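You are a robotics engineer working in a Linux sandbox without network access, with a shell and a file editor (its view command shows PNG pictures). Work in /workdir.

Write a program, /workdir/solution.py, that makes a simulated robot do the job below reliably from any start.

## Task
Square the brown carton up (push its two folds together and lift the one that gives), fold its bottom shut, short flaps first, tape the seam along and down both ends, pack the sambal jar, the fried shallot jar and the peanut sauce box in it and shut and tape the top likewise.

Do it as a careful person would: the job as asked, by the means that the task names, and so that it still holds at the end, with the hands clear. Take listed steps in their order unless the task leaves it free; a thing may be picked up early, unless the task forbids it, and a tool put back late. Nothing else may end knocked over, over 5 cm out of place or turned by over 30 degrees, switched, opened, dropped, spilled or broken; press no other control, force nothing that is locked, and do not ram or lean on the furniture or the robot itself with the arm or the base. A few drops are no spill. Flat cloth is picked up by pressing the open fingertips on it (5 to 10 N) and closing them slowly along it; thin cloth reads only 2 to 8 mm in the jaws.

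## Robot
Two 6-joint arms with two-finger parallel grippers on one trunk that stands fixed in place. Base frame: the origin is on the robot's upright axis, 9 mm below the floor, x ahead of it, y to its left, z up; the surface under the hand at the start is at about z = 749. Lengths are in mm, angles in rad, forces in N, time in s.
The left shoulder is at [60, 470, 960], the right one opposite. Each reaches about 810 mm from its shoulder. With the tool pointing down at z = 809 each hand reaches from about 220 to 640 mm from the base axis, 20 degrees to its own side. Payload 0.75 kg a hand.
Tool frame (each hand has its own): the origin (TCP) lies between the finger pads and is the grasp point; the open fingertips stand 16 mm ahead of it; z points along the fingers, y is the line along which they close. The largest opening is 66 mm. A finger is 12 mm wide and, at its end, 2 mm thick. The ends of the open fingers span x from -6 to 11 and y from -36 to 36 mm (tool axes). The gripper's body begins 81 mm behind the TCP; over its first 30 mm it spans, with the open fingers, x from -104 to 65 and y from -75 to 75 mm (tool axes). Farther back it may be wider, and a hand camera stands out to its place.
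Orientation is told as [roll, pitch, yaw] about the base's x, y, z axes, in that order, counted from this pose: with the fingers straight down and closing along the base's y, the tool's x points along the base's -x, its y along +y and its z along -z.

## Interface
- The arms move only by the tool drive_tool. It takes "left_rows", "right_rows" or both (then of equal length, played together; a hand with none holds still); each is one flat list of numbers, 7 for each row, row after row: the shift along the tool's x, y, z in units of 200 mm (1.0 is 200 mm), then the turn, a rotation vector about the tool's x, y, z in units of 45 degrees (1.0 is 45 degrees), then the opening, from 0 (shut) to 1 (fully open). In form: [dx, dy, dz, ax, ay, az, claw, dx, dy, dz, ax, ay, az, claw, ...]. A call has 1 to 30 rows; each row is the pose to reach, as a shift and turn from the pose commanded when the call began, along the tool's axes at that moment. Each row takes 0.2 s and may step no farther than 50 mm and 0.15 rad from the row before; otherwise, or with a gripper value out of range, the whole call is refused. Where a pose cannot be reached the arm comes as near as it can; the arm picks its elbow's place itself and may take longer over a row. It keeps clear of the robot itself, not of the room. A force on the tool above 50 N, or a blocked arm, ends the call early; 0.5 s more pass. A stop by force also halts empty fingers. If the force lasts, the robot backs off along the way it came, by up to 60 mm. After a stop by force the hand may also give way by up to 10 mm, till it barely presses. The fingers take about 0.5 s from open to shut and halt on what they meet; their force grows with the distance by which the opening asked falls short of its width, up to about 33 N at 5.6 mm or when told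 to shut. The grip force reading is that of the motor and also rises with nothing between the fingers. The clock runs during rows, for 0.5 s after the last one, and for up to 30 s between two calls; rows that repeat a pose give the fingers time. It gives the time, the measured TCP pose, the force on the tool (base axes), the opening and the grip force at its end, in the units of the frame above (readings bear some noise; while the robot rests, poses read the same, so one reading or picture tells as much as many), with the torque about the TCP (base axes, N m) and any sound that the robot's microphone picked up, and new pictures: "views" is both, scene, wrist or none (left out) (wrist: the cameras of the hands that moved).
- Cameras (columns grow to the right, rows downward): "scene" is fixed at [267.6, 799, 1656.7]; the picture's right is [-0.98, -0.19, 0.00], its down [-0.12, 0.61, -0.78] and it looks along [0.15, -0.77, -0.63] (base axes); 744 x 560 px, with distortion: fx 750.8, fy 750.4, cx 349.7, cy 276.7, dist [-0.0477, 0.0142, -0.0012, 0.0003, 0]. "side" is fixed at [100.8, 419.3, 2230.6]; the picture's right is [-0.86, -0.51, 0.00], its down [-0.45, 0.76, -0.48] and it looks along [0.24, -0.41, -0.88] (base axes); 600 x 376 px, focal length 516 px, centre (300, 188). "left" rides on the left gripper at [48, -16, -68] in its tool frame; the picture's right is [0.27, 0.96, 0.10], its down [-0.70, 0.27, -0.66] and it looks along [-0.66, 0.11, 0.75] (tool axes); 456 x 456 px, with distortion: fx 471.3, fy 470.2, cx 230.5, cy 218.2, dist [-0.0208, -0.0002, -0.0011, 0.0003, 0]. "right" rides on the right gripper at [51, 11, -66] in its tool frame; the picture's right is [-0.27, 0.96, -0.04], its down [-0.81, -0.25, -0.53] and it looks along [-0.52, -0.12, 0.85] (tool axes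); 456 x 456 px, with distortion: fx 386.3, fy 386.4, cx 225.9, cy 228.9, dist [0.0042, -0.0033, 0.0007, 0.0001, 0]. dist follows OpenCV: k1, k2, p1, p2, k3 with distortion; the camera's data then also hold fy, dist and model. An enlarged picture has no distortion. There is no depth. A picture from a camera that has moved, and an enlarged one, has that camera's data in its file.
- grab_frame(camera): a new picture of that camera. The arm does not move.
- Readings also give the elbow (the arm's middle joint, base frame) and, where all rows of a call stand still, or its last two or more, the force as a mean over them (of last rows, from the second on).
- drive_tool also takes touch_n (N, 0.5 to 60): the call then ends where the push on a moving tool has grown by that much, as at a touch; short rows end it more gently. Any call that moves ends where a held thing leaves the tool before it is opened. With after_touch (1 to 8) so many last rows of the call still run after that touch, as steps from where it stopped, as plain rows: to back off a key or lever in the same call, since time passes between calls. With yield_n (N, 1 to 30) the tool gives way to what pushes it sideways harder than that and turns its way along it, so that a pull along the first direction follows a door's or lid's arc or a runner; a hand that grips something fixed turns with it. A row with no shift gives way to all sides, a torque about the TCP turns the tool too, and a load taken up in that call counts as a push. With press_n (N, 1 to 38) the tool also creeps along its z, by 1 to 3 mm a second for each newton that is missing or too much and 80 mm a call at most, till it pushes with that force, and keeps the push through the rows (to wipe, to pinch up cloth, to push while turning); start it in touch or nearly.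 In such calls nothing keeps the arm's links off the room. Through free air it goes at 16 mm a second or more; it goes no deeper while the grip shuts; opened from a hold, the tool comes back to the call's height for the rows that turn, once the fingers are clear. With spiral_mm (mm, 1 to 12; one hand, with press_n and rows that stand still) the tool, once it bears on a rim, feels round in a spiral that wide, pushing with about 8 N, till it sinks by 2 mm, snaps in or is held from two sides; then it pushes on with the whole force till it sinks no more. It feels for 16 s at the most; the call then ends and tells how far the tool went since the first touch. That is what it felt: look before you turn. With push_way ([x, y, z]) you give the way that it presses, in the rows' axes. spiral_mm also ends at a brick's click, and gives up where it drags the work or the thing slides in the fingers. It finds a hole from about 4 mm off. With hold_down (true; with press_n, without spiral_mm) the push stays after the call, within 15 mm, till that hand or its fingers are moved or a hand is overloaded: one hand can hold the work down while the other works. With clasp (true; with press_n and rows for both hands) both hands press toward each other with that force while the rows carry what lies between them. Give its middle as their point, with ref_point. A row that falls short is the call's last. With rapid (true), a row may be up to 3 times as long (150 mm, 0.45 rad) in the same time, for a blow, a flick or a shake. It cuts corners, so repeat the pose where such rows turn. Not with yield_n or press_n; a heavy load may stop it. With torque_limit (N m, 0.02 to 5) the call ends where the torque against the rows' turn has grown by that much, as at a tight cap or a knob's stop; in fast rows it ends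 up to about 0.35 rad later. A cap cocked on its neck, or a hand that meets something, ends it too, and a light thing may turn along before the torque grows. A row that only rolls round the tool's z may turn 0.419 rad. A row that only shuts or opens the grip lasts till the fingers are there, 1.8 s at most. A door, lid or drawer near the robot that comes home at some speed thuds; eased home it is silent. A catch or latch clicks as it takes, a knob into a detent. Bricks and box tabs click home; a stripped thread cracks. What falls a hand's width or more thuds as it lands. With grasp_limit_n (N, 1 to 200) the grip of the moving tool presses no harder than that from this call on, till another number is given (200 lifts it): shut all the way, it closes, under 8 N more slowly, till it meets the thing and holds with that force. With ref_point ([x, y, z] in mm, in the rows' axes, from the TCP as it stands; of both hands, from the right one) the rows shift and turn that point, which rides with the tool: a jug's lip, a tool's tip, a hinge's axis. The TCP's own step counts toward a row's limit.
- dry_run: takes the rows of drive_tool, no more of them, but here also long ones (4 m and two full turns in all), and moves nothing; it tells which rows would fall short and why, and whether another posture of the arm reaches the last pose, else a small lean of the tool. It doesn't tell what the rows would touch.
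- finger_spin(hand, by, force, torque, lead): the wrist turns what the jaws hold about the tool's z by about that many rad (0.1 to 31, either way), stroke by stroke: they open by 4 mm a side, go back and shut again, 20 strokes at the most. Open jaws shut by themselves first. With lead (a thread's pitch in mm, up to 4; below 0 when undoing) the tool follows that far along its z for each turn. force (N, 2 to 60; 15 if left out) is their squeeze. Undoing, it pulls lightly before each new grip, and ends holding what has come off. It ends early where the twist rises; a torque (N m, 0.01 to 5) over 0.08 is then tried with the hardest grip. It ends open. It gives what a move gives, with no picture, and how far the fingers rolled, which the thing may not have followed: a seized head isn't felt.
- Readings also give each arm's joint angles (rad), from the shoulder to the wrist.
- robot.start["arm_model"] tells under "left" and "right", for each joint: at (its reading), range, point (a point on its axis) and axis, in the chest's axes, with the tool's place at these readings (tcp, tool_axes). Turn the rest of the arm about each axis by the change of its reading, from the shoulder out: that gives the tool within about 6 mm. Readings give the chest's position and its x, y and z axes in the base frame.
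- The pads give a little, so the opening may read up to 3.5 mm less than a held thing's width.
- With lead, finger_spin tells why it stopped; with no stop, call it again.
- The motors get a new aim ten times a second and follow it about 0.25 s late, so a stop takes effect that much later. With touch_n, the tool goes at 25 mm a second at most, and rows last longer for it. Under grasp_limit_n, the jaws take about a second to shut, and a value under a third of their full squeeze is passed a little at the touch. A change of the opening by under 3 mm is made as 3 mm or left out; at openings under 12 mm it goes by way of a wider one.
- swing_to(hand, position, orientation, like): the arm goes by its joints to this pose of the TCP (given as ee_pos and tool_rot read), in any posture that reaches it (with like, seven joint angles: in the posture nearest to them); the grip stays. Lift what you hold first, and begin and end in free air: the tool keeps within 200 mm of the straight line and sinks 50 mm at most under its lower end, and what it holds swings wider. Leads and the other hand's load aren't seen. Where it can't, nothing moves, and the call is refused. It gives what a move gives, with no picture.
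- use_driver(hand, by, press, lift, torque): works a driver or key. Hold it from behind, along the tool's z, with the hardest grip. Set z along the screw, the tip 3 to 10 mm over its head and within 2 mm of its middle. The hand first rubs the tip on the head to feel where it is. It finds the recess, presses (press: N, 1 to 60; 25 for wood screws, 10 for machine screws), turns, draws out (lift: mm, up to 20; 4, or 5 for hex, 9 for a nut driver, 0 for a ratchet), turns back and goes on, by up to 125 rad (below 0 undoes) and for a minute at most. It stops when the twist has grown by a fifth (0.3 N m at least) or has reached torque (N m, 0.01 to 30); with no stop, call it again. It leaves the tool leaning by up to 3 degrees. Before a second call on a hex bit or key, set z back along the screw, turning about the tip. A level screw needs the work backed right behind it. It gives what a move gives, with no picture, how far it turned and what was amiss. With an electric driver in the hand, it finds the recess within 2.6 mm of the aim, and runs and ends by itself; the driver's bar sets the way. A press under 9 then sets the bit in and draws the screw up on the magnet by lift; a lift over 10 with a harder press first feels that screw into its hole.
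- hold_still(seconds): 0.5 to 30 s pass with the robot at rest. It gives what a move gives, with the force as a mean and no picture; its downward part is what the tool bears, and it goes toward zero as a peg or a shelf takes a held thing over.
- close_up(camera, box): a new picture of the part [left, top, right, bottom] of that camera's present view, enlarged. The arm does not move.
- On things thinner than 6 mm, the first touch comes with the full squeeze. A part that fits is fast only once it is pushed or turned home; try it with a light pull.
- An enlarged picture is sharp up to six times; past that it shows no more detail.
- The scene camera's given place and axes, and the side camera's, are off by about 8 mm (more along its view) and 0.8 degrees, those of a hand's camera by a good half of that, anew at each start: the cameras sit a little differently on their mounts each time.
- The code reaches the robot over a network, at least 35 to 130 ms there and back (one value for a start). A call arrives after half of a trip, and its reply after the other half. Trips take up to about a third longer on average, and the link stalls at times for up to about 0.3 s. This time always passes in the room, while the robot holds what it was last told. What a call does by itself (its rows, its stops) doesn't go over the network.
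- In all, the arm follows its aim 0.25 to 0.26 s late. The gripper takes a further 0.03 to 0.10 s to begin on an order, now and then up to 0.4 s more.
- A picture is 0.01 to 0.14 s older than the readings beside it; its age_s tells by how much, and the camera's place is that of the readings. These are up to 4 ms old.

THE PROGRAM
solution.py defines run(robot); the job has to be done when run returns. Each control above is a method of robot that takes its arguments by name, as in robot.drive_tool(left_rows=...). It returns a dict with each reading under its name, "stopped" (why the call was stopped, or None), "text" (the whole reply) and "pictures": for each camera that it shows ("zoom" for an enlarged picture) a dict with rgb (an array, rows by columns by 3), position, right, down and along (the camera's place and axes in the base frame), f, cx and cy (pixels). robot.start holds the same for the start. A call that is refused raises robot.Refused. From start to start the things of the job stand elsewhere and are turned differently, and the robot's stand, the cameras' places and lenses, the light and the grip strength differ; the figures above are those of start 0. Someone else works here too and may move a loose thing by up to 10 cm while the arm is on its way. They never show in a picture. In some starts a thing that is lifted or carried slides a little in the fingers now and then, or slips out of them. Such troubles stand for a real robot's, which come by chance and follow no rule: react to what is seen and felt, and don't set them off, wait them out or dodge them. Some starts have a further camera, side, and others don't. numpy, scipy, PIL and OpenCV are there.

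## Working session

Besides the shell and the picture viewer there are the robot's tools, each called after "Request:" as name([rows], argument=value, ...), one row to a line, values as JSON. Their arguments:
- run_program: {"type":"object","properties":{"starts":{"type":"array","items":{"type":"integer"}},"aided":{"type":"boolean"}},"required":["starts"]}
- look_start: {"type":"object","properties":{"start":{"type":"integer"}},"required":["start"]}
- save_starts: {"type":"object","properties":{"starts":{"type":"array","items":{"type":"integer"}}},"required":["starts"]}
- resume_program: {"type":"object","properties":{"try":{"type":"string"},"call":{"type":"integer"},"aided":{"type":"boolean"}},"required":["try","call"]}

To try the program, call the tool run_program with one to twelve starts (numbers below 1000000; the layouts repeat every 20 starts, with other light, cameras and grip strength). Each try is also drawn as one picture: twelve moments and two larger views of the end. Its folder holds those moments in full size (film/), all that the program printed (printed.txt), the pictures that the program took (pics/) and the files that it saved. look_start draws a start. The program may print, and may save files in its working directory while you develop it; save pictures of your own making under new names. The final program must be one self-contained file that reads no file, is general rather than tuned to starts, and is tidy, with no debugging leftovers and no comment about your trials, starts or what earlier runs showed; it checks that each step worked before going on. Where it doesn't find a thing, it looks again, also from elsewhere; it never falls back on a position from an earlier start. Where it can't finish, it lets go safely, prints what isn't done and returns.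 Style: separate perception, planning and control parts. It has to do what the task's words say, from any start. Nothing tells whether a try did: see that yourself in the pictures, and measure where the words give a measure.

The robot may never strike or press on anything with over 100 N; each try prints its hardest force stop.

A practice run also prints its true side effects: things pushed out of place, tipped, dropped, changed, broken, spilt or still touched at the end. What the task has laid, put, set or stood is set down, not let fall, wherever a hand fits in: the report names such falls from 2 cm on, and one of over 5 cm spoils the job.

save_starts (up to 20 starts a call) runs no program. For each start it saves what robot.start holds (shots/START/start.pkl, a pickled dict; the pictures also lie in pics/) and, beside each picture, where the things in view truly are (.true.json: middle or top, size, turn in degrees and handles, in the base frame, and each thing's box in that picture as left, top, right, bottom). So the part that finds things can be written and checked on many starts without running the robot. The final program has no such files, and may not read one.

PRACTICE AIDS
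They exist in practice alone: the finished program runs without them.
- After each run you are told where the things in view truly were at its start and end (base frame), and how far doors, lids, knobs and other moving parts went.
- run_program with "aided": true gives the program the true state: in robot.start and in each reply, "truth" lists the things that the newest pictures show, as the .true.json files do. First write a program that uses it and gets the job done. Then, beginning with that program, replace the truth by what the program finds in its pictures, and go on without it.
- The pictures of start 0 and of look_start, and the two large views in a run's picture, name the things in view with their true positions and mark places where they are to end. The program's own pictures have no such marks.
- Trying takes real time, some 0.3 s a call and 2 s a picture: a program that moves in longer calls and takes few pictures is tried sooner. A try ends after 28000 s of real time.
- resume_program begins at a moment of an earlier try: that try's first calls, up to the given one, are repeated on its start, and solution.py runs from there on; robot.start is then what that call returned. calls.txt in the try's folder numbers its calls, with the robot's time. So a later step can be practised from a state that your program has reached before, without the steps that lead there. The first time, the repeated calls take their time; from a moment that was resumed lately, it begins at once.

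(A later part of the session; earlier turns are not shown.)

```bash
cd /workdir; cat src/i_skills.py; cat t.sh g.sh ls.sh b.sh
```

```text
# ======================================================================================
# Control: the skills
# ======================================================================================

class Skills:
    """What the hands do to the things. Each skill begins and ends with empty hands in free air."""

    def __init__(self, rig, eyes):
        self.rig, self.eyes, self.scene = rig, eyes, eyes.scene

    def space(self, hand, *but, opening=OPENING):
        """What a hand has to keep clear of while it works on some things."""
        other = OTHER[hand]
        return Space(self.rig, hand, self.scene.boxes(*but), self.rig.arms[other].joints(REST[other]), opening)

    def begin(self, hand, reach, opening=None, speed=220.):
        """Bring a hand to the first pose of a reach."""
        require(reach.rating > 0, f"the {hand} hand cannot reach its work")
        if opening is not None:
            self.rig.open(hand, opening)
        travel(self.rig, hand, reach.posture, self.scene.boxes(), speed)

    def begin_at_carton(self, hand, poses, opening):
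        self.begin(hand, best_reach(self.space(hand, "carton", *self.scene.packed, opening=opening), [poses]), opening)

    def back_off(self):
        """After a mishap, stop pushing, let go and draw the hands back from whatever they are near."""
        rig, scene = self.rig, self.scene
        if scene.in_hand == "gun":
            scene.gun = Gun(planar(*rig.tips("right")[:2], scene.table, heading(scene.gun.pose[:, 0])))
        scene.in_hand = None
        with contextlib.suppress(Trouble):
            rig.relax(*HANDS)
        for hand in HANDS:
            with contextlib.suppress(Trouble):
                if rig.drives[hand].held is not None or 1 < rig.opening(hand) < 30:
                    rig.release(hand, max(44, min(rig.opening(hand) + 14, OPENING)))
                if Space(rig, hand, self.scene.boxes()).clearance(rig.drives[hand].goal) < 20:
                    rig.move_by(hand, 30 * UP - 60 * rig.goal(hand)[:3, 2], 60)
                rig.restart(hand)

    # ---- The goods

    def carry(self, plan):
        """Take a good by one reach and set it down by another; where that fails, set it back."""
        rig, scene, name = self.rig, self.scene, plan.there.name
        hand, pick, put = plan.hand, plan.pick, plan.put
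        require(put.rating > 0, f"the {name} cannot be set down where it should")
        planned = scene.goods[name].pose
        self.begin(hand, pick, OPENING)
        rig.move({hand: pick.poses[1]}, settle=True)
        good = self.eyes.check_good(name, hand)
        above, _, hover, grasp = (good.pose @ inv(planned) @ pose for pose in pick.poses)
        rig.move({hand: [hover, grasp]}, 50)
        width = rig.grip(hand, 20 if good.round else 15)
        rig.take(hand, good.spheres(), .2, good.box().pose[:3, 3], good.pose[:3, 3])
        require(.6 * good.size[1] < width < good.size[1] + 10, f"the fingers missed the {name}")
        rig.move({hand: above})
        require(rig.holds(hand), f"the {name} slipped from the fingers")
        lifted, scene.in_hand = rig.drives[hand].goal, name
        try:
            self.begin(hand, put, speed=160)
            self.set_down(hand, put.poses, replace(good, pose=plan.there.pose))
        finally:
            if rig.holds(hand):
                rig.move({hand: shift(max(0, put.poses[0][2, 3] - rig.goal(hand)[2, 3]) * UP) @ rig.goal(hand)})
                travel(rig, hand, lifted, scene.boxes(), 160)
                self.set_down(hand, [above, hover, grasp], good)

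    def set_down(self, hand, poses, good):
        """Lower a held good through some poses till it is felt to be borne, let go and go back."""
        rig = self.rig
        rig.settle(hand)
        for pose in [*poses[1:-1], shift(14 * UP) @ poses[-1]]:
            rig.move({hand: pose}, 90)
            require(rig.holds(hand), f"the {good.name} slipped from the fingers")
            require(rig.lag(hand)[2] < 9, f"the {good.name} meets something on its way down")
        hanging = rig.lag(hand)[2]
        for depth in (4, 9, 14):
            if rig.lag(hand)[2] < hanging + 3:
                rig.move({hand: shift(-depth * UP) @ poses[-1]}, 30)
        require(rig.lag(hand)[2] >= hanging + 3, f"nothing bears the {good.name}")
        rig.release(hand, min(rig.opening(hand) + 14, OPENING))
        self.scene.goods[good.name], self.scene.in_hand = good, None
        rig.move({hand: poses[-2::-1]}, 120)

    # ---- The flat carton

    def drag_carton(self):
        """Slide the flat carton under the fingertips to where it is squared up."""
        rig, way = self.rig, plan_drag(self.scene)
        holds = [tips_at(vec(0, 0, 10 + 6 * np.sin(tilt)), aim(lean(Y, tilt), y=side * X))
                 for tilt in rad([0, 14]) for side in (-1, 1)]
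        reach = best_reach(self.space("right", "carton"),
                           [[shift(40 * UP) @ way[0] @ hold, *[pose @ hold for pose in way]] for hold in holds], 8)
        self.begin("right", reach, OPENING)
        rig.settle("right")
        self.eyes.check_carton("right")
        rig.move({"right": reach.poses[1]}, 40)
        rig.press({"right": -8 * UP})
        rig.move({"right": reach.poses[2:]}, 70)
        self.scene.carton = Carton.lying(station(SQUARING, self.scene.table), self.scene.carton.skew)
        rig.relax("right")
        rig.move_by("right", 70 * UP)

    def square_carton(self):
        """Push the folds together, lift the right one and lay the tube over till its creases keep it square."""
        rig, base = self.rig, self.scene.carton.base(self.scene.table)
        length = base[:3, 0]

        def low(place, height):
            return scoop_pose(base, place, height, lean(-X, rad(45)))

        def swung(angle, toward, rise=2.6):
            return scoop_pose(base, hinge + 140 * np.cos(rad(angle)), rise + 140 * np.sin(rad(angle)), toward)

        stop = [stop_pose(base, rad(tilt)) for tilt in (24, 32, 42, 50, 50)]
        self.begin_at_carton("left", [shift(40 * UP) @ stop[0]], OPENING)
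        self.begin_at_carton("right", [low(262, 40)], OPENING)
        rig.settle(*HANDS)
        self.eyes.check_carton(*HANDS)
        rig.move({"left": stop[0], "right": low(262, 1.4)}, 40)
        rig.press({"left": -10 * UP, "right": -5 * UP})
        base = shift(np.clip(rig.lag("right")[2], -4, 4) * UP) @ base
        rig.move({"right": low(262, 16)}, 40, push={"right": 0 * UP})
        rig.move({"right": low(252, 7.5)}, 40, settle=True)
        rig.move({"right": low(234, 7.5)}, 30)
        hinge = 94 + rig.lag("right") @ length
        for angle, force in ((3, 10), (6, 14), (12, 13), (20, 9), (32, 5)):
            rig.move({"right": swung(angle, lean(-X, rad(45)))}, 40, push={"right": -force * length})
        for (angle, force, tilt), pose in zip(((50, 3, 35), (70, 2, 22), (85, 2, 12), (98, 2, 5)), stop[1:]):
            rig.move({"left": pose, "right": swung(angle, lean(-X, rad(tilt)))}, 50,
                     push={"left": -4 * UP, "right": -force * length})
        rig.move({"right": swung(98, -UP)}, 50, push={"right": -2 * length - 10 * UP})
        rig.relax("left")
        rig.move_by("left", 150 * UP - 130 * length)
        over = [swung(angle, lean(Y, rad(15)), 6) for angle in np.linspace(100, 133, 6)]
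        rig.move({"right": over[1:]}, 50, push={"right": -length - 4 * UP})
        rig.wait(12)
        rig.move({"right": over[::-1]}, 50, push={"right": -2 * UP})
        rig.move({"right": swung(96, lean(Y, rad(15)), 26)}, 50, push={"right": 0 * UP})
        rig.move_by("right", 50 * UP)
        self.scene.carton = Carton.lying(self.scene.carton.base(self.scene.table), 0.)

    # ---- The squared carton

    def clasp_carton(self, goal, rolls, lift, hold, force=8.):
        """Take the carton by its short walls between both hands and set it down at a pose, or as near as there is room."""
        rig, carton = self.rig, self.scene.carton
        start = carton.pose @ shift(Carton.HALF[1] * np.sin(carton.skew) * X)
        spaces = {h: self.space(h, "carton", *self.scene.packed, opening=60) for h in HANDS}
        goal, plan = plan_clasp(spaces, start, [shift(-short * Y) @ goal for short in (0, 15, 35, 60)], rolls, lift, *hold)

        def part(index):
            return {h: plan[h].poses[index] for h in HANDS}

        def squeeze(pose):
            return {h: -force * END[h] * pose[:3, 0] for h in HANDS}

        for hand in HANDS:
            self.begin(hand, plan[hand], 60)
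        rig.settle(*HANDS)
        self.eyes.check_carton(*HANDS)
        rig.move(part(1), 40)
        rig.press(squeeze(start))
        rig.move(part(2), 60)
        rig.move(part(slice(3, -3)), 80, push=squeeze(goal))
        rig.move(part(-3), 50)
        self.scene.carton = replace(carton, pose=goal, skew=0.)
        rig.relax(*HANDS)
        rig.move(part(slice(-2, None)), 60)

    def shift_carton(self, goal):
        """Slide the full carton to a pose, or carry the empty one there; the open tube is held a little past square meanwhile."""
        carton = self.scene.carton
        if self.scene.packed:
            self.clasp_carton(goal, [0], 0, (Y, 20 * UP), 11)
        elif carton.shut(LOWER):
            self.clasp_carton(goal, [0], 15, (Y, 20 * UP))
        else:
            self.clasp_carton(goal, [0], 15, (Y if carton.folded() else along(rad(96)), 5 * UP))

    def fold_flaps(self):
        """Fold the upper short flaps in and the long ones over them, and hold those down till their creases set.

        Short flaps that are let go spring up and block the long ones. So each hand holds one
        down with a finger while its other finger brings the far long flap over it.
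        """
        rig, carton = self.rig, self.scene.carton
        length = carton.pose[:3, 0]

        def straddle(hand, keys):
            return [straddle_pose(carton, hand, place, rad(roll), opening) for place, roll, opening in keys]

        def both(keys, inward, down):
            rig.move({h: straddle(h, keys) for h in HANDS}, 40, opening=keys[-1][2],
                     push={h: -END[h] * inward * length - down * UP for h in HANDS})

        def short(*arc):
            return [(on_short_flap(rad(angle), lever), 12, OPENING) for angle, lever in arc]

        def withdraw(hand):
            rig.move({hand: straddle(hand, [(held, 78, 60)])}, 40, opening=60, push={hand: -5 * UP})
            rig.move({hand: straddle(hand, [((84, 8), 78, 60)])}, 30, push={hand: 0 * UP})
            rig.move({hand: straddle(hand, [((135, 22), 78, 60), ((150, 90), 60, 60)])}, 80)

        def lay_flat(hand, side):
            angles, reach = plan_laying(Space(rig, hand, self.scene.boxes("carton", *self.scene.packed), opening=0), carton, side)
            self.begin(hand, reach, 0)
            rig.settle(hand)
            rig.move({hand: reach.poses[1:3]}, 60)
            for pose, angle in zip(reach.poses[3:], angles[1:]):
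                force = -4 * carton.flap(side, angle)[:3, 0]
                rig.move({hand: pose, OTHER[hand]: rig.goal(OTHER[hand])}, 60,
                         push={hand: force, OTHER[hand]: -15 * UP - level(force)})
            rig.press({hand: -11 * UP, OTHER[hand]: -11 * UP})
            require(abs(rig.lag(hand)[2]) < 9 and norm(rig.lag(hand)) < 14, "a long flap does not go down")
            carton.flaps[UPPER, side] = np.pi / 2
            return reach.poses[-3:]

        held, first = (74, -4), [((135, 40), 12, OPENING)]
        for hand in HANDS:
            self.begin_at_carton(hand, straddle(hand, first + [(held, 12, OPENING), (held, 78, 42)]), OPENING)
        rig.settle(*HANDS)
        self.eyes.check_carton(*HANDS)
        both(short((0, 45)), 0, 0)
        both(short((20, 45)), 3.5, 1)
        both(short((35, 43), (50, 40)), 3, 3.5)
        both(short((65, 36), (80, 30), (100, 26)), -1, 9)
        require(all(abs(rig.lag(h)[2]) < 8 for h in HANDS), "a short flap does not go down")
        both([(held, 43, OPENING)], 0, 10)
        both([(held, 66, 56)], 0, 11)
        both([(held, 78, 42)], 0, 11)
        carton.flaps[UPPER, :NEAR] = rad([90, 52, 90])
        rig.press({"right": -15 * UP})
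        withdraw("left")
        easing = {"left": lay_flat("left", NEAR)}
        withdraw("right")
        carton.flaps[UPPER, FAR] = rad(30)
        easing["right"] = lay_flat("right", FAR)
        rig.wait(12)
        rig.move(easing, 40, push={h: 0 * UP for h in HANDS})
        rig.move({h: shift(50 * UP + 40 * END[h] * length) @ rig.goal(h) for h in HANDS})
        carton.flaps[UPPER] = rad([88, 52, 88, 52])

    def open_near_flap(self):
        """Bend the near long flap outward to let a hand in, holding the carton by the far one."""
        rig, carton = self.rig, self.scene.carton
        pinch = flap_poses(carton, FAR, [carton.flaps[UPPER, FAR]], (0, 15, 26), aim(lean(X, rad(20)), y=Y))[0]
        first, R = carton.flaps[UPPER, NEAR], aim(lean(-X, rad(35)), y=-Y)
        angles = np.linspace(first, rad(-100), 7)
        outside = shift(-OPENING / 2 * carton.pose[:3, 1])
        inside, *arc = (outside @ pose for pose in flap_poses(carton, NEAR, [first], (-20, 5, 55), R)
                        + flap_poses(carton, NEAR, angles, (-3, 5, 55), R))
        self.begin_at_carton("left", [shift(75 * UP) @ pinch, pinch], 50)
        self.begin_at_carton("right", [shift(45 * UP) @ inside, *arc], OPENING)
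        rig.settle(*HANDS)
        self.eyes.check_carton(*HANDS)
        rig.move({"left": pinch, "right": inside}, 70)
        rig.grip("left")
        rig.move({"left": pinch, "right": arc[0]}, 50, push={"left": -6 * UP})
        for pose, angle in zip(arc[1:], angles[1:]):
            force = 3.5 * carton.flap(NEAR, angle)[:3, 0]
            rig.move({"left": pinch, "right": pose}, 50, push={"left": -6 * UP - level(force), "right": force})
        rig.wait(10)
        rig.move({"left": [pinch] * 4, "right": arc[-2:-6:-1]}, 50, push={"left": -3 * UP, "right": 0 * UP})
        rig.release("left", 50)
        rig.move({h: shift(80 * UP) @ rig.goal(h) for h in HANDS})
        carton.flaps[UPPER, NEAR] = rad(-58)

    # ---- The tape gun

    def grip_gun(self, reach, mass):
        """Shut the right hand on the gun's handle, by a reach that was planned for the gun as last seen."""
        rig, scene = self.rig, self.scene
        self.begin("right", reach, 44)
        rig.settle("right")
        gun = self.eyes.check_gun()
        if scene.gun_home is None:
            scene.gun_home = gun.pose
        rig.move({"right": [shift(z * UP) @ gun.pose @ Gun.GRASP for z in (50, 0)]}, 50)
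        width = rig.grip("right")
        rig.take("right", gun.spheres(), mass, *apply(gun.pose, [Gun.BALANCE, Gun.ROLLER]))
        require(15 < width < 28, "the fingers missed the gun's handle")
        scene.in_hand = "gun"

    def leave_gun(self, pose):
        self.rig.release("right", 44)
        self.scene.gun, self.scene.in_hand = Gun(pose), None
        self.rig.move_by("right", 80 * UP)

    def slide_gun(self, goal):
        """Slide the gun over the table to a pose."""
        way = [blend(self.scene.gun.pose, goal, t) @ Gun.GRASP for t in np.linspace(0, 1, 5)]
        self.grip_gun(best_reach(self.space("right", "gun", opening=44), [[shift(70 * UP) @ way[0], *way]]), 0)
        self.rig.move({"right": way[1:]}, 80)
        self.leave_gun(goal)

    def roll_gun(self):
        """Tip the fallen gun a quarter turn toward lying as it should."""
        rig, scene = self.rig, self.scene
        reach = plan_gun_roll(self.space("right", "gun", opening=44), scene.gun, scene.table)
        self.begin("right", reach, OPENING)
        rig.settle("right")
        rig.move({"right": reach.poses[1]}, 50)
        require(15 < rig.grip("right") < 38, "the fingers missed the gun's handle")
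        rig.move({"right": reach.poses[2:-1]}, 60)
        rig.release("right", 58)
        rig.move({"right": reach.poses[-1]}, 40)

    def tape_seam(self):
        """Pick the gun up till it hangs from the right hand, tape the upper seam and lay the gun down again."""
        rig, scene = self.rig, self.scene
        lift = plan_gun_lift(self.space("right", "gun", opening=44), scene.gun, scene.table)
        self.grip_gun(lift, Gun.MASS)
        rig.move({"right": lift.poses[2:]}, 90)
        require(rig.holds("right"), "the gun slipped from the fingers")
        hanging = rig.drives["right"].goal
        try:
            return self.run_tape()
        except Trouble:
            for hand in ("right", "left"):
                with contextlib.suppress(Trouble):
                    rig.relax(hand)
                    rig.move_by(hand, 70 * UP, 60)
            raise
        finally:
            if rig.holds("right"):
                travel(rig, "right", hanging, scene.boxes(), 150)
                rig.move({"right": lift.poses[:0:-1]}, 80)
                self.leave_gun(lift.poses[1] @ inv(Gun.GRASP))

    def run_tape(self):
        """With the gun in hand, tape up the right end, along the seam and down the left end, and cut the tape.

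        Tells whether one whole strip was heard to come off the roll.
        """
        rig, scene, carton = self.rig, self.scene, self.scene.carton
        length, grasp = carton.pose[:3, 0], Gun.GRASP
        wall, top = Carton.OUTER[[0, 2]] + Gun.ROLLER_RADIUS

        def poses(*keys):
            hold = grasp @ spin(2, -rig.twist("right"))
            return [taping_pose(carton, place, height, rad(pitch)) @ hold for place, height, pitch in keys]

        def roller():
            gun = rig.tool("right") @ spin(2, rig.twist("right")) @ inv(grasp)
            return apply(inv(carton.pose) @ gun, Gun.ROLLER)[[0, 2]]

        def let_up(key):
            """Take the roller off the carton, as far as the gun springs back in the fingers."""
            for _ in range(6):
                twist = rig.twist("right")
                rig.move({"right": poses(key)}, 40, push={"right": 0 * UP})
                if abs(rig.twist("right") - twist) < rad(1):
                    break

        def hop(*keys):
            """The roller would catch in the notch at a corner, so it goes round through the air."""
            let_up(keys[0])
            rig.move({"right": poses(*keys[1:])}, 70, settle=True)

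        def lay(first, last, toward, force):
            """Roll from key to key; more slowly and harder where no tape is heard to come off the roll."""
            first, way = vec(*first), np.subtract(last, first)
            span, gone, misses, rips = norm(way[:2]), 0, 0, rig.sounds.count("rip")
            rig.move({"right": poses(first)}, 30)
            while misses < 9:
                rig.move({"right": poses(first + way * gone / span)}, 30, push={"right": force * toward})
                reached = max(gone, (roller() - first[:2]) @ way[:2] / span)
                if rig.sounds.count("rip") == rips:
                    gone, misses, force = gone + 1, misses + 1, force + .6
                elif reached > span - 7:
                    return
                else:
                    gone, misses, rips = min(reached + 20, span), 0, rig.sounds.count("rip")
            let_up(first + way * gone / span - 12 * vec(toward @ length, toward[2], 0))
            raise Trouble("the tape does not take")

        rig.sounds = ""
        self.begin_at_carton("left", [astride_pose(carton, 55), astride_pose(carton, 0)], OPENING)
        rig.settle("left")
        self.eyes.check_carton("left")
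        rig.move({"left": astride_pose(carton, 0)}, 40, push={"left": -14 * UP})
        carton.flaps[UPPER] = np.pi / 2
        way = poses((wall + 15, top + 5, -8), (wall + 15, 0, -8), (0, top, -8), (-wall, top, -57), (-wall, 3, -57))
        self.begin("right", best_reach(self.space("right", "carton", *scene.packed, opening=22), [way]), speed=150)
        rig.settle("right")
        require(abs(rig.twist("right")) < rad(4), "the gun hangs askew in the fingers")
        grasp = self.eyes.check_hold()
        rig.move({"right": poses((wall + 15, 7, -8))}, 70, settle=True)
        lay((wall, 7, -8), (wall, 40, -8), -length, 4.5)
        hop((wall + 12, 42, -8), (wall + 6, top, -8), (wall - 5, top + 12, -4), (92, top + 11, -4))
        lay((92, top, -4), (10, top, -7), -UP, 7)
        rig.move({"left": astride_pose(carton, 12)}, 30, push={"left": 0 * UP})
        rig.move_by("left", 60 * UP - 40 * length)
        self.begin_at_carton("left", [steadying_pose(carton, 33), steadying_pose(carton, 0)], 0)
        rig.settle("left")
        rig.move({"left": steadying_pose(carton, 0)}, 40)
        rig.press({"left": -15 * UP})
        lay((-10, top, -7), (-96, top, -10), -UP, 7)
        hop((-94, top + 13, -10), (-105, top + 15, -55), (-wall - 10, top + 6, -57), (-wall - 10, 41, -57))
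        lay((-wall, 41, -57), (-wall, 3, -57), length, 4)
        whole, height = "snap" not in rig.sounds, roller()[1]
        for step, pitch in enumerate((-48, -41, -34, -27, -20)):
            rig.move({"right": poses((-wall, height - step, pitch))}, 30, push={"right": 4 * length})
            if rig.sounds.endswith("snap"):
                break
        let_up((-wall - 16, height, -30))
        rig.move({"right": poses((-wall - 36, 130, -25))})
        rig.relax("left")
        rig.move({"left": [shift(z * UP) @ steadying_pose(carton, 33) for z in (0, 35)]})
        return whole
#!/bin/bash
# t.sh from to [width] [run]: trace lines of the last run
R=${4:-$(ls /workdir/runs | tail -1)}
awk -v a=$1 -v b=$2 'match($0,/^\[[0-9]+\]/){n=substr($0,2,RLENGTH-2)+0; if(n>=a&&n<=b)print}' /workdir/runs/$R/trace.txt | cut -c1-${3:-170}
#!/bin/bash
# g.sh from to [run]: gun trace
./t.sh $1 $2 250 $3 | grep '|r' | sed -E 's/ t[0-9]+ s-?[0-9]//; s/(run_ta|tape_s):2//; s/C\(([0-9]+,-?[0-9]+),[0-9]+\) y/C\1,/; s/f\(90,90,90,90\)//; s/ F[0-9]+//; s/\|r //; s/ o[0-9]+//; s/p\(0,0,0\) //; s/rigid/R/; s/true/T/' | cut -c1-130
#!/bin/bash
# ls.sh n [width]: logs of the last n runs
for R in $(ls /workdir/runs | tail -$1); do echo "== $R"; grep -v "heard: snap'" /workdir/runs/$R/log.txt | cut -c1-${2:-260}; done
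#!/bin/bash
# b.sh harness.py [resume state path or -] [stop step]
cd /workdir; R=None; [ -n "$2" ] && [ "$2" != - ] && R="'$2'"; echo "RESUME=$R; STOP=${3:-None}" > tmp/cfg.py
cat src/a_geometry.py src/b_kinematics.py src/c_control.py src/f_model.py src/d_vision.py src/e_calib.py src/e2*.py src/g_route.py src/h_plan.py src/h2*.py src/i_skills.py src/j_job.py src/dev.py tmp/cfg.py $1 2>/dev/null > solution.py; python3 -m py_compile solution.py
```

```bash
cd /workdir; cat src/j_job.py; cat src/h2_eyes.py
```

```text
# ======================================================================================
# The job
# ======================================================================================

class Job:
    TRIES = 6

    def __init__(self, robot):
        self.rig = Rig(robot)
        self.eyes = Eyes(self.rig)
        self.scene, self.skills = self.eyes.scene, Skills(self.rig, self.eyes)
        self.seams = 0

    def steps(self):
        """Each step's name, the test that tells whether it is done, and what does it."""
        scene = self.scene
        return [("find the things", lambda: scene.corner is not None, self.survey),
                ("set the goods aside", lambda: not plan_parking(scene, self.rig.arms["left"]), self.set_goods_aside),
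                ("square the carton up", lambda: abs(scene.carton.skew) < rad(14), self.square_up),
                ("stand it bottom up", lambda: scene.carton.standing(), self.turn_bottom_up),
                ("fold its bottom shut", lambda: scene.carton.folded(), self.fold),
                ("tape its bottom", lambda: self.seams > 0, self.tape),
                ("stand it upright", lambda: scene.carton.shut(LOWER), self.turn_upright),
                ("open its top", lambda: scene.carton.flaps[UPPER, NEAR] < rad(-30), self.open_up),
                ("pack the jars and the box", lambda: not scene.loose_goods(), self.pack),
                ("fold its top shut", lambda: scene.carton.folded(), self.fold),
                ("tape its top", lambda: self.seams > 1, self.tape),
                ("put the tape gun back", lambda: close_to(scene.gun.pose, scene.gun_home, 25, 15), self.put_gun_back),
                ("take the hands clear", lambda: all(close_to(self.rig.tool(h), REST[h], 50, 30) for h in HANDS), self.stand_clear)]

    def achieve(self, name, done, act):
        for _ in range(self.TRIES):
            if done():
                return
            try:
                act()
            except Trouble as trouble:
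                print(f"Trying to {name}: {trouble}")
                self.skills.back_off()
                if self.scene.corner is not None:
                    self.eyes.review()
        require(done(), f"{self.TRIES} tries to {name} failed")

    def survey(self):
        for hand in HANDS:
            self.rig.restart(hand)
        self.eyes.survey()

    def set_goods_aside(self, *anyway):
        """Move the goods out of the work zone and to the left hand, which packs them."""
        scene, skills = self.scene, self.skills
        self.eyes.rest("right")
        for there in plan_parking(scene, self.rig.arms["left"], *anyway):
            plan = plan_carry(skills.space("left", there.name), scene.goods[there.name], there)
            for _ in range(2):
                if plan.rating < .12:
                    self.bring_nearer(there.name)
                    plan = plan_carry(skills.space("left", there.name), scene.goods[there.name], there)
            skills.carry(plan)
        self.eyes.find_goods()

    def bring_nearer(self, name):
        plan = plan_handover(self.scene, {h: self.skills.space(h, name) for h in HANDS}, self.scene.goods[name])
        require(plan is not None, f"neither hand reaches the {name}")
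        self.eyes.rest(OTHER[plan.hand])
        self.skills.carry(plan)
        self.eyes.rest("right")

    def set_gun_aside(self):
        """See to it that the gun lies on its plate, out of the work zone."""
        for _ in range(3):
            if self.scene.gun.quarters:
                self.skills.roll_gun()
                self.eyes.find_gun()
        require(not self.scene.gun.quarters, "the tape gun does not lie as it should")
        goal = plan_gun_aside(self.scene)
        if not close_to(goal, self.scene.gun.pose, 15, 10):
            self.skills.slide_gun(goal)
            self.eyes.find_gun()

    def bring_carton(self, place, distance=25, degrees=9):
        """See to it that the carton is near a place."""
        scene = self.scene
        self.set_gun_aside()
        for _ in range(4):
            if close_to(scene.carton.base(0), station(place, 0), distance, degrees) and not scene.carton.askew():
                return
            if scene.carton.skew > rad(70):
                self.eyes.rest("left")
                self.skills.drag_carton()
            else:
                self.skills.shift_carton(station(place, 0) @ inv(scene.carton.base(0)) @ scene.carton.pose)
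            self.eyes.find_carton()
        raise Trouble("the carton does not get to its place")

    def square_up(self):
        self.bring_carton(SQUARING)
        self.skills.square_carton()
        self.eyes.find_carton()

    def turn_bottom_up(self):
        self.skills.clasp_carton(station(FOLDING, self.scene.table + Carton.RIM), [-np.pi / 2], 40, (UP, 10 * Y))
        self.eyes.find_carton()

    def fold(self):
        self.bring_carton(FOLDING)
        self.skills.fold_flaps()
        self.eyes.find_carton()

    def tape(self):
        """Tape the upper seam, unless an attempt that was cut short has done so."""
        if not (self.scene.carton.shut(UPPER) and self.eyes.check_tape()):
            self.bring_carton(TAPING, 14, 4)
            heard_whole = self.skills.tape_seam()
            self.eyes.find_gun()
            self.eyes.find_carton()
            require(self.scene.carton.shut(UPPER), "the tape does not hold the flaps down")
            require(heard_whole or self.eyes.check_tape(), "the tape has a gap")
        self.seams += 1

    def turn_upright(self):
        self.set_gun_aside()
        goal = station(FOLDING, self.scene.table + Carton.OUTER[2]) @ spin(0, np.pi)
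        self.skills.clasp_carton(goal, [np.pi, -np.pi], 40, (Y, -15 * UP))
        self.scene.carton = self.scene.carton.turned_over()
        self.eyes.find_carton()

    def open_up(self):
        self.bring_carton(FOLDING)
        self.skills.open_near_flap()
        self.eyes.find_carton()

    def pack(self):
        scene = self.scene
        for name in SLOTS:
            if name not in scene.packed:
                self.bring_carton(FOLDING)
                self.eyes.rest("right")
                good = scene.goods[name]
                plan = plan_packing(self.skills.space("left", name, opening=56), scene.carton, good)
                if plan.pick.rating > .05 and not good.fallen():
                    self.skills.carry(plan)
                    self.eyes.find_packed(name)
                elif not scene.carton.contains(good):
                    self.set_goods_aside(name)
                    return
                scene.packed.append(name)
                self.eyes.find_carton()

    def put_gun_back(self):
        self.bring_carton(FOLDING)
        self.skills.slide_gun(self.scene.gun_home)
        self.eyes.find_gun()

    def stand_clear(self):
        self.eyes.rest(*HANDS)


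def run(robot):
    job = Job(robot)
    steps = job.steps()
    try:
        while steps:
            job.achieve(*steps[0])
            del steps[0]
        print("Done: the carton is packed and taped shut.")
    except (Trouble, robot.Refused) as trouble:
        print(f"Giving up, as {trouble}. Not done: {', '.join(name for name, _, _ in steps)}.")
        with contextlib.suppress(Trouble, robot.Refused):
            job.skills.back_off()
            job.stand_clear()

# ======================================================================================
# Control: looking
# ======================================================================================

class Eyes:
    """Takes the cameras to where they see the things, and keeps the scene up to date."""

    def __init__(self, rig):
        self.rig, self.cameras, self.scene = rig, Cameras(rig, rig.robot.start), Scene(TABLE_HEIGHT, UNSURVEYED)
        self.last_carton, self.doubted = None, {}

    def rest(self, *hands):
        for hand in hands:
            travel(self.rig, hand, self.rig.arms[hand].joints(REST[hand]), self.scene.boxes())

    def _space(self, hand):
        return Space(self.rig, hand, self.scene.boxes(), opening=OPENING)

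    def _view_from(self, hand, posture):
        """A list with the hand's view from a posture; empty if it does not get there."""
        try:
            travel(self.rig, hand, posture, self.scene.boxes())
        except Trouble:
            return []
        self.rig.open(hand, OPENING)
        return [self.cameras.take(hand)]

    def _look(self, hand, target, ray, distance):
        posture = viewpoint(self.cameras, self._space(hand), target, ray, distance)
        return [] if posture is None else self._view_from(hand, posture)

    def _overview(self, target, radius):
        """Enlarged views from those fixed cameras that see a point."""
        cameras = self.cameras
        return [cameras.enlarge(name, target, radius) for name, wide in cameras.wide.items()
                if cameras.mask_robot(cameras.place(wide)).shows(target)]

    def _search(self, name, hand, place, find, views=()):
        """What a function finds in some views. While it finds nothing, a hand looks at a place from ever other sides."""
        outward = heading(place - self.rig.arms[hand].shoulder)
        found = find(views) if views else None
        for turn, tilt, distance in ((0, 10, 480), (50, 35, 520), (-50, 35, 520), (0, 45, 600)):
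            if found is None:
                views = self._look(hand, place, lean(along(outward + rad(turn)), rad(tilt)), distance)
                views += self._overview(place, 260)
                found = find(views) if views else None
        require(found is not None, f"the {name} is not to be seen")
        return found

    # ---- At the start

    def calibrate(self):
        """Look at the flat carton from all round till all cameras agree on it; gives those views."""
        rig, cameras, scene = self.rig, self.cameras, self.scene

        def find(views):
            return next((pose for pose in (find_blank(view, scene.table) for view in views) if pose is not None), None)

        for seed in range(4):
            self.rest(*HANDS)
            place = station(SQUARING, scene.table)[:3, 3] - 150 * Y
            pose = self._search("carton", "right", place, find, [cameras.take(name) for name in cameras.wide])
            self.rest("right")
            before, views = self._overview(pose[:3, 3], 260), []
            for hand in HANDS:
                postures = viewpoints(cameras, self._space(hand), pose[:3, 3], seed)
                for posture in most_varied(postures, 7 + seed, rig.drives[hand].goal):
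                    views += self._view_from(hand, posture)
                self.rest(hand)
            pose, good = calibrate(cameras, before + views + self._overview(pose[:3, 3], 260), pose)
            count = collections.Counter(view.camera for view in good)
            if all(count[hand] >= 5 for hand in HANDS) and all(count[name] != 1 for name in cameras.wide):
                scene.table, scene.carton = pose[2, 3], Carton.lying(pose @ shift(-Blank.OFFSET * X), Blank.SKEW)
                self.last_carton = copy.deepcopy(scene.carton)
                return good
        raise Trouble("the cameras do not agree on the flat carton")

    def survey(self):
        """Find the things, the table's edges and what else stands on it."""
        scene, around = self.scene, self.calibrate()
        views = [self.cameras.take(name) for name in self.cameras.wide]
        for hand in HANDS:
            for x, y, toward in SURVEY[hand]:
                views += self._look(hand, vec(x, y, scene.table), lean(along(rad(toward)), rad(18)), 540)
            self.rest(hand)
        self.find_goods(views)
        self.find_gun(views)
        things = [scene.carton.base(scene.table), scene.gun.pose, *(good.pose for good in scene.goods.values())]
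        scene.corner = find_table_corner(views, np.array(things)[:, :3, 3])
        known = [scene.carton.bounds(), *scene.gun.boxes(), *(good.box() for good in scene.goods.values())]
        scene.fixtures = find_fixtures(views + around, scene.corner, known)

    # ---- Finding things anew

    def _last_place(self, names):
        known = [self.scene.goods[name].pose[:3, 3] for name in names if name in self.scene.goods]
        return np.mean(known, 0) if known else vec(*GOODS_AREA[0], self.scene.table)

    def find_goods(self, views=()):
        """Find the goods that are not packed yet."""
        if BOX not in self.scene.packed:
            self.find_box(views)
        jars = [name for name in JARS if name not in self.scene.packed]
        if jars:
            self.find_jars(jars, views)

    def find_jars(self, names, views):
        scene = self.scene
        others = [good.box() for good in scene.goods.values() if good.name not in names]

        def find(views):
            for fallen in (False, True):
                jars = [jar for jar in find_jars(views, vec(*GOODS_AREA[0], scene.table), GOODS_AREA[1], fallen)
                        if all(box.distance(jar.box().pose[:3, 3]) > 10 for box in others)]
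                if len(jars) >= len(names):
                    return sorted(sorted(jars, key=scene.carton.contains)[:len(names)], key=lambda jar: -redness(views, jar))
            return None

        for name, jar in zip(names, self._search(" or the ".join(names), "left", self._last_place(names), find, views)):
            scene.goods[name] = replace(jar, name=name)

    def find_box(self, views):
        find = functools.partial(find_box, place=vec(*GOODS_AREA[0], self.scene.table), half=GOODS_AREA[1])
        self.scene.goods[BOX] = self._search(BOX, "left", self._last_place([BOX]), find, views)

    def find_packed(self, name):
        """Find a good in the carton, where it was set down."""
        good, others = self.scene.goods[name], self.scene.boxes("table", name)
        self.scene.goods[name] = self._search(
            name, "left", good.pose[:3, 3], lambda views: find_near(Sight(views, good.pose[:3, 3], others), good))

    def find_gun(self, views=()):
        scene = self.scene
        place = vec(*(scene.gun.pose[:2, 3] if scene.gun else GUN_AREA[0]), scene.table)

        def find(views):
            return find_gun(views, place, GUN_AREA[1]) or find_fallen_gun(views, place, (250, 250))

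        scene.gun = self._search("tape gun", "right", place, find, views)

    def find_carton(self):
        """Find the carton and its shape: as it is meant to be now, or as it was last seen."""
        scene = self.scene
        middle = scene.carton.bounds().pose[:3, 3]
        for turn, tilt, distance in ((72, 42, 430), (45, 30, 520), (95, 25, 480)):
            views = [view for hand in HANDS
                     for view in self._look(hand, middle, lean(along(END[hand] * rad(turn)), rad(tilt)), distance)]
            views += self._overview(middle, 230)
            carton = views and find_carton(views, [scene.carton, self.last_carton], scene.boxes("table", "carton"))
            if carton:
                scene.carton, self.last_carton = carton, copy.deepcopy(carton)
                return
        raise Trouble("the carton is not to be seen")

    def review(self):
        self.find_carton()
        self.find_goods()
        self.find_gun()

    # ---- A last look from close by, before a hand takes hold

    def _confirm(self, name, thing, views):
        """A thing as some views have it. One that they miss is doubted, unless it has since been found in the same place."""
        found = find_near(Sight(views, thing.pose[:3, 3]), thing)
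        if found is None and (name not in self.doubted or gap(self.doubted[name], thing.pose)[0] > 8):
            self.doubted[name] = thing.pose
            raise Trouble(f"the {name} is not where it was")
        return found or thing

    def check_good(self, name, hand):
        self.scene.goods[name] = self._confirm(name, self.scene.goods[name], [self.cameras.take(hand)])
        return self.scene.goods[name]

    def check_gun(self):
        self.scene.gun = self._confirm("tape gun", self.scene.gun, [self.cameras.take("right")])
        return self.scene.gun

    def check_carton(self, *hands):
        carton = self.scene.carton
        self._confirm("carton", carton, [*map(self.cameras.take, hands), *self._overview(carton.pose[:3, 3], 230)])

    def check_hold(self):
        """The right hand's pose on the gun that hangs from it, as the left hand sees the roller."""
        view, gun = self.cameras.take("left"), Gun(self.rig.tool("right") @ inv(Gun.GRASP))
        off = find_roller(view, gun)
        if off is None:
            return Gun.GRASP
        tipped = about(Gun.GRASP[:3, 3], np.clip(-off[2] / norm(Gun.ROLLER - Gun.GRASP[:3, 3]), -.1, .1) * Y)
        return inv(shift(Gun.ROLLER + off - apply(tipped, Gun.ROLLER)) @ tipped) @ Gun.GRASP

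    def check_tape(self):
        """Whether tape is seen all along the upper seam and down both ends."""
        carton = self.scene.carton
        middle, length = carton.pose[:3, 3], carton.pose[:3, 0]
        views = [view for hand in HANDS for view in self._look(hand, middle, lean(-END[hand] * length, rad(45)), 420)]
        return np.min(tape_contrast(views, carton)) > .2
```

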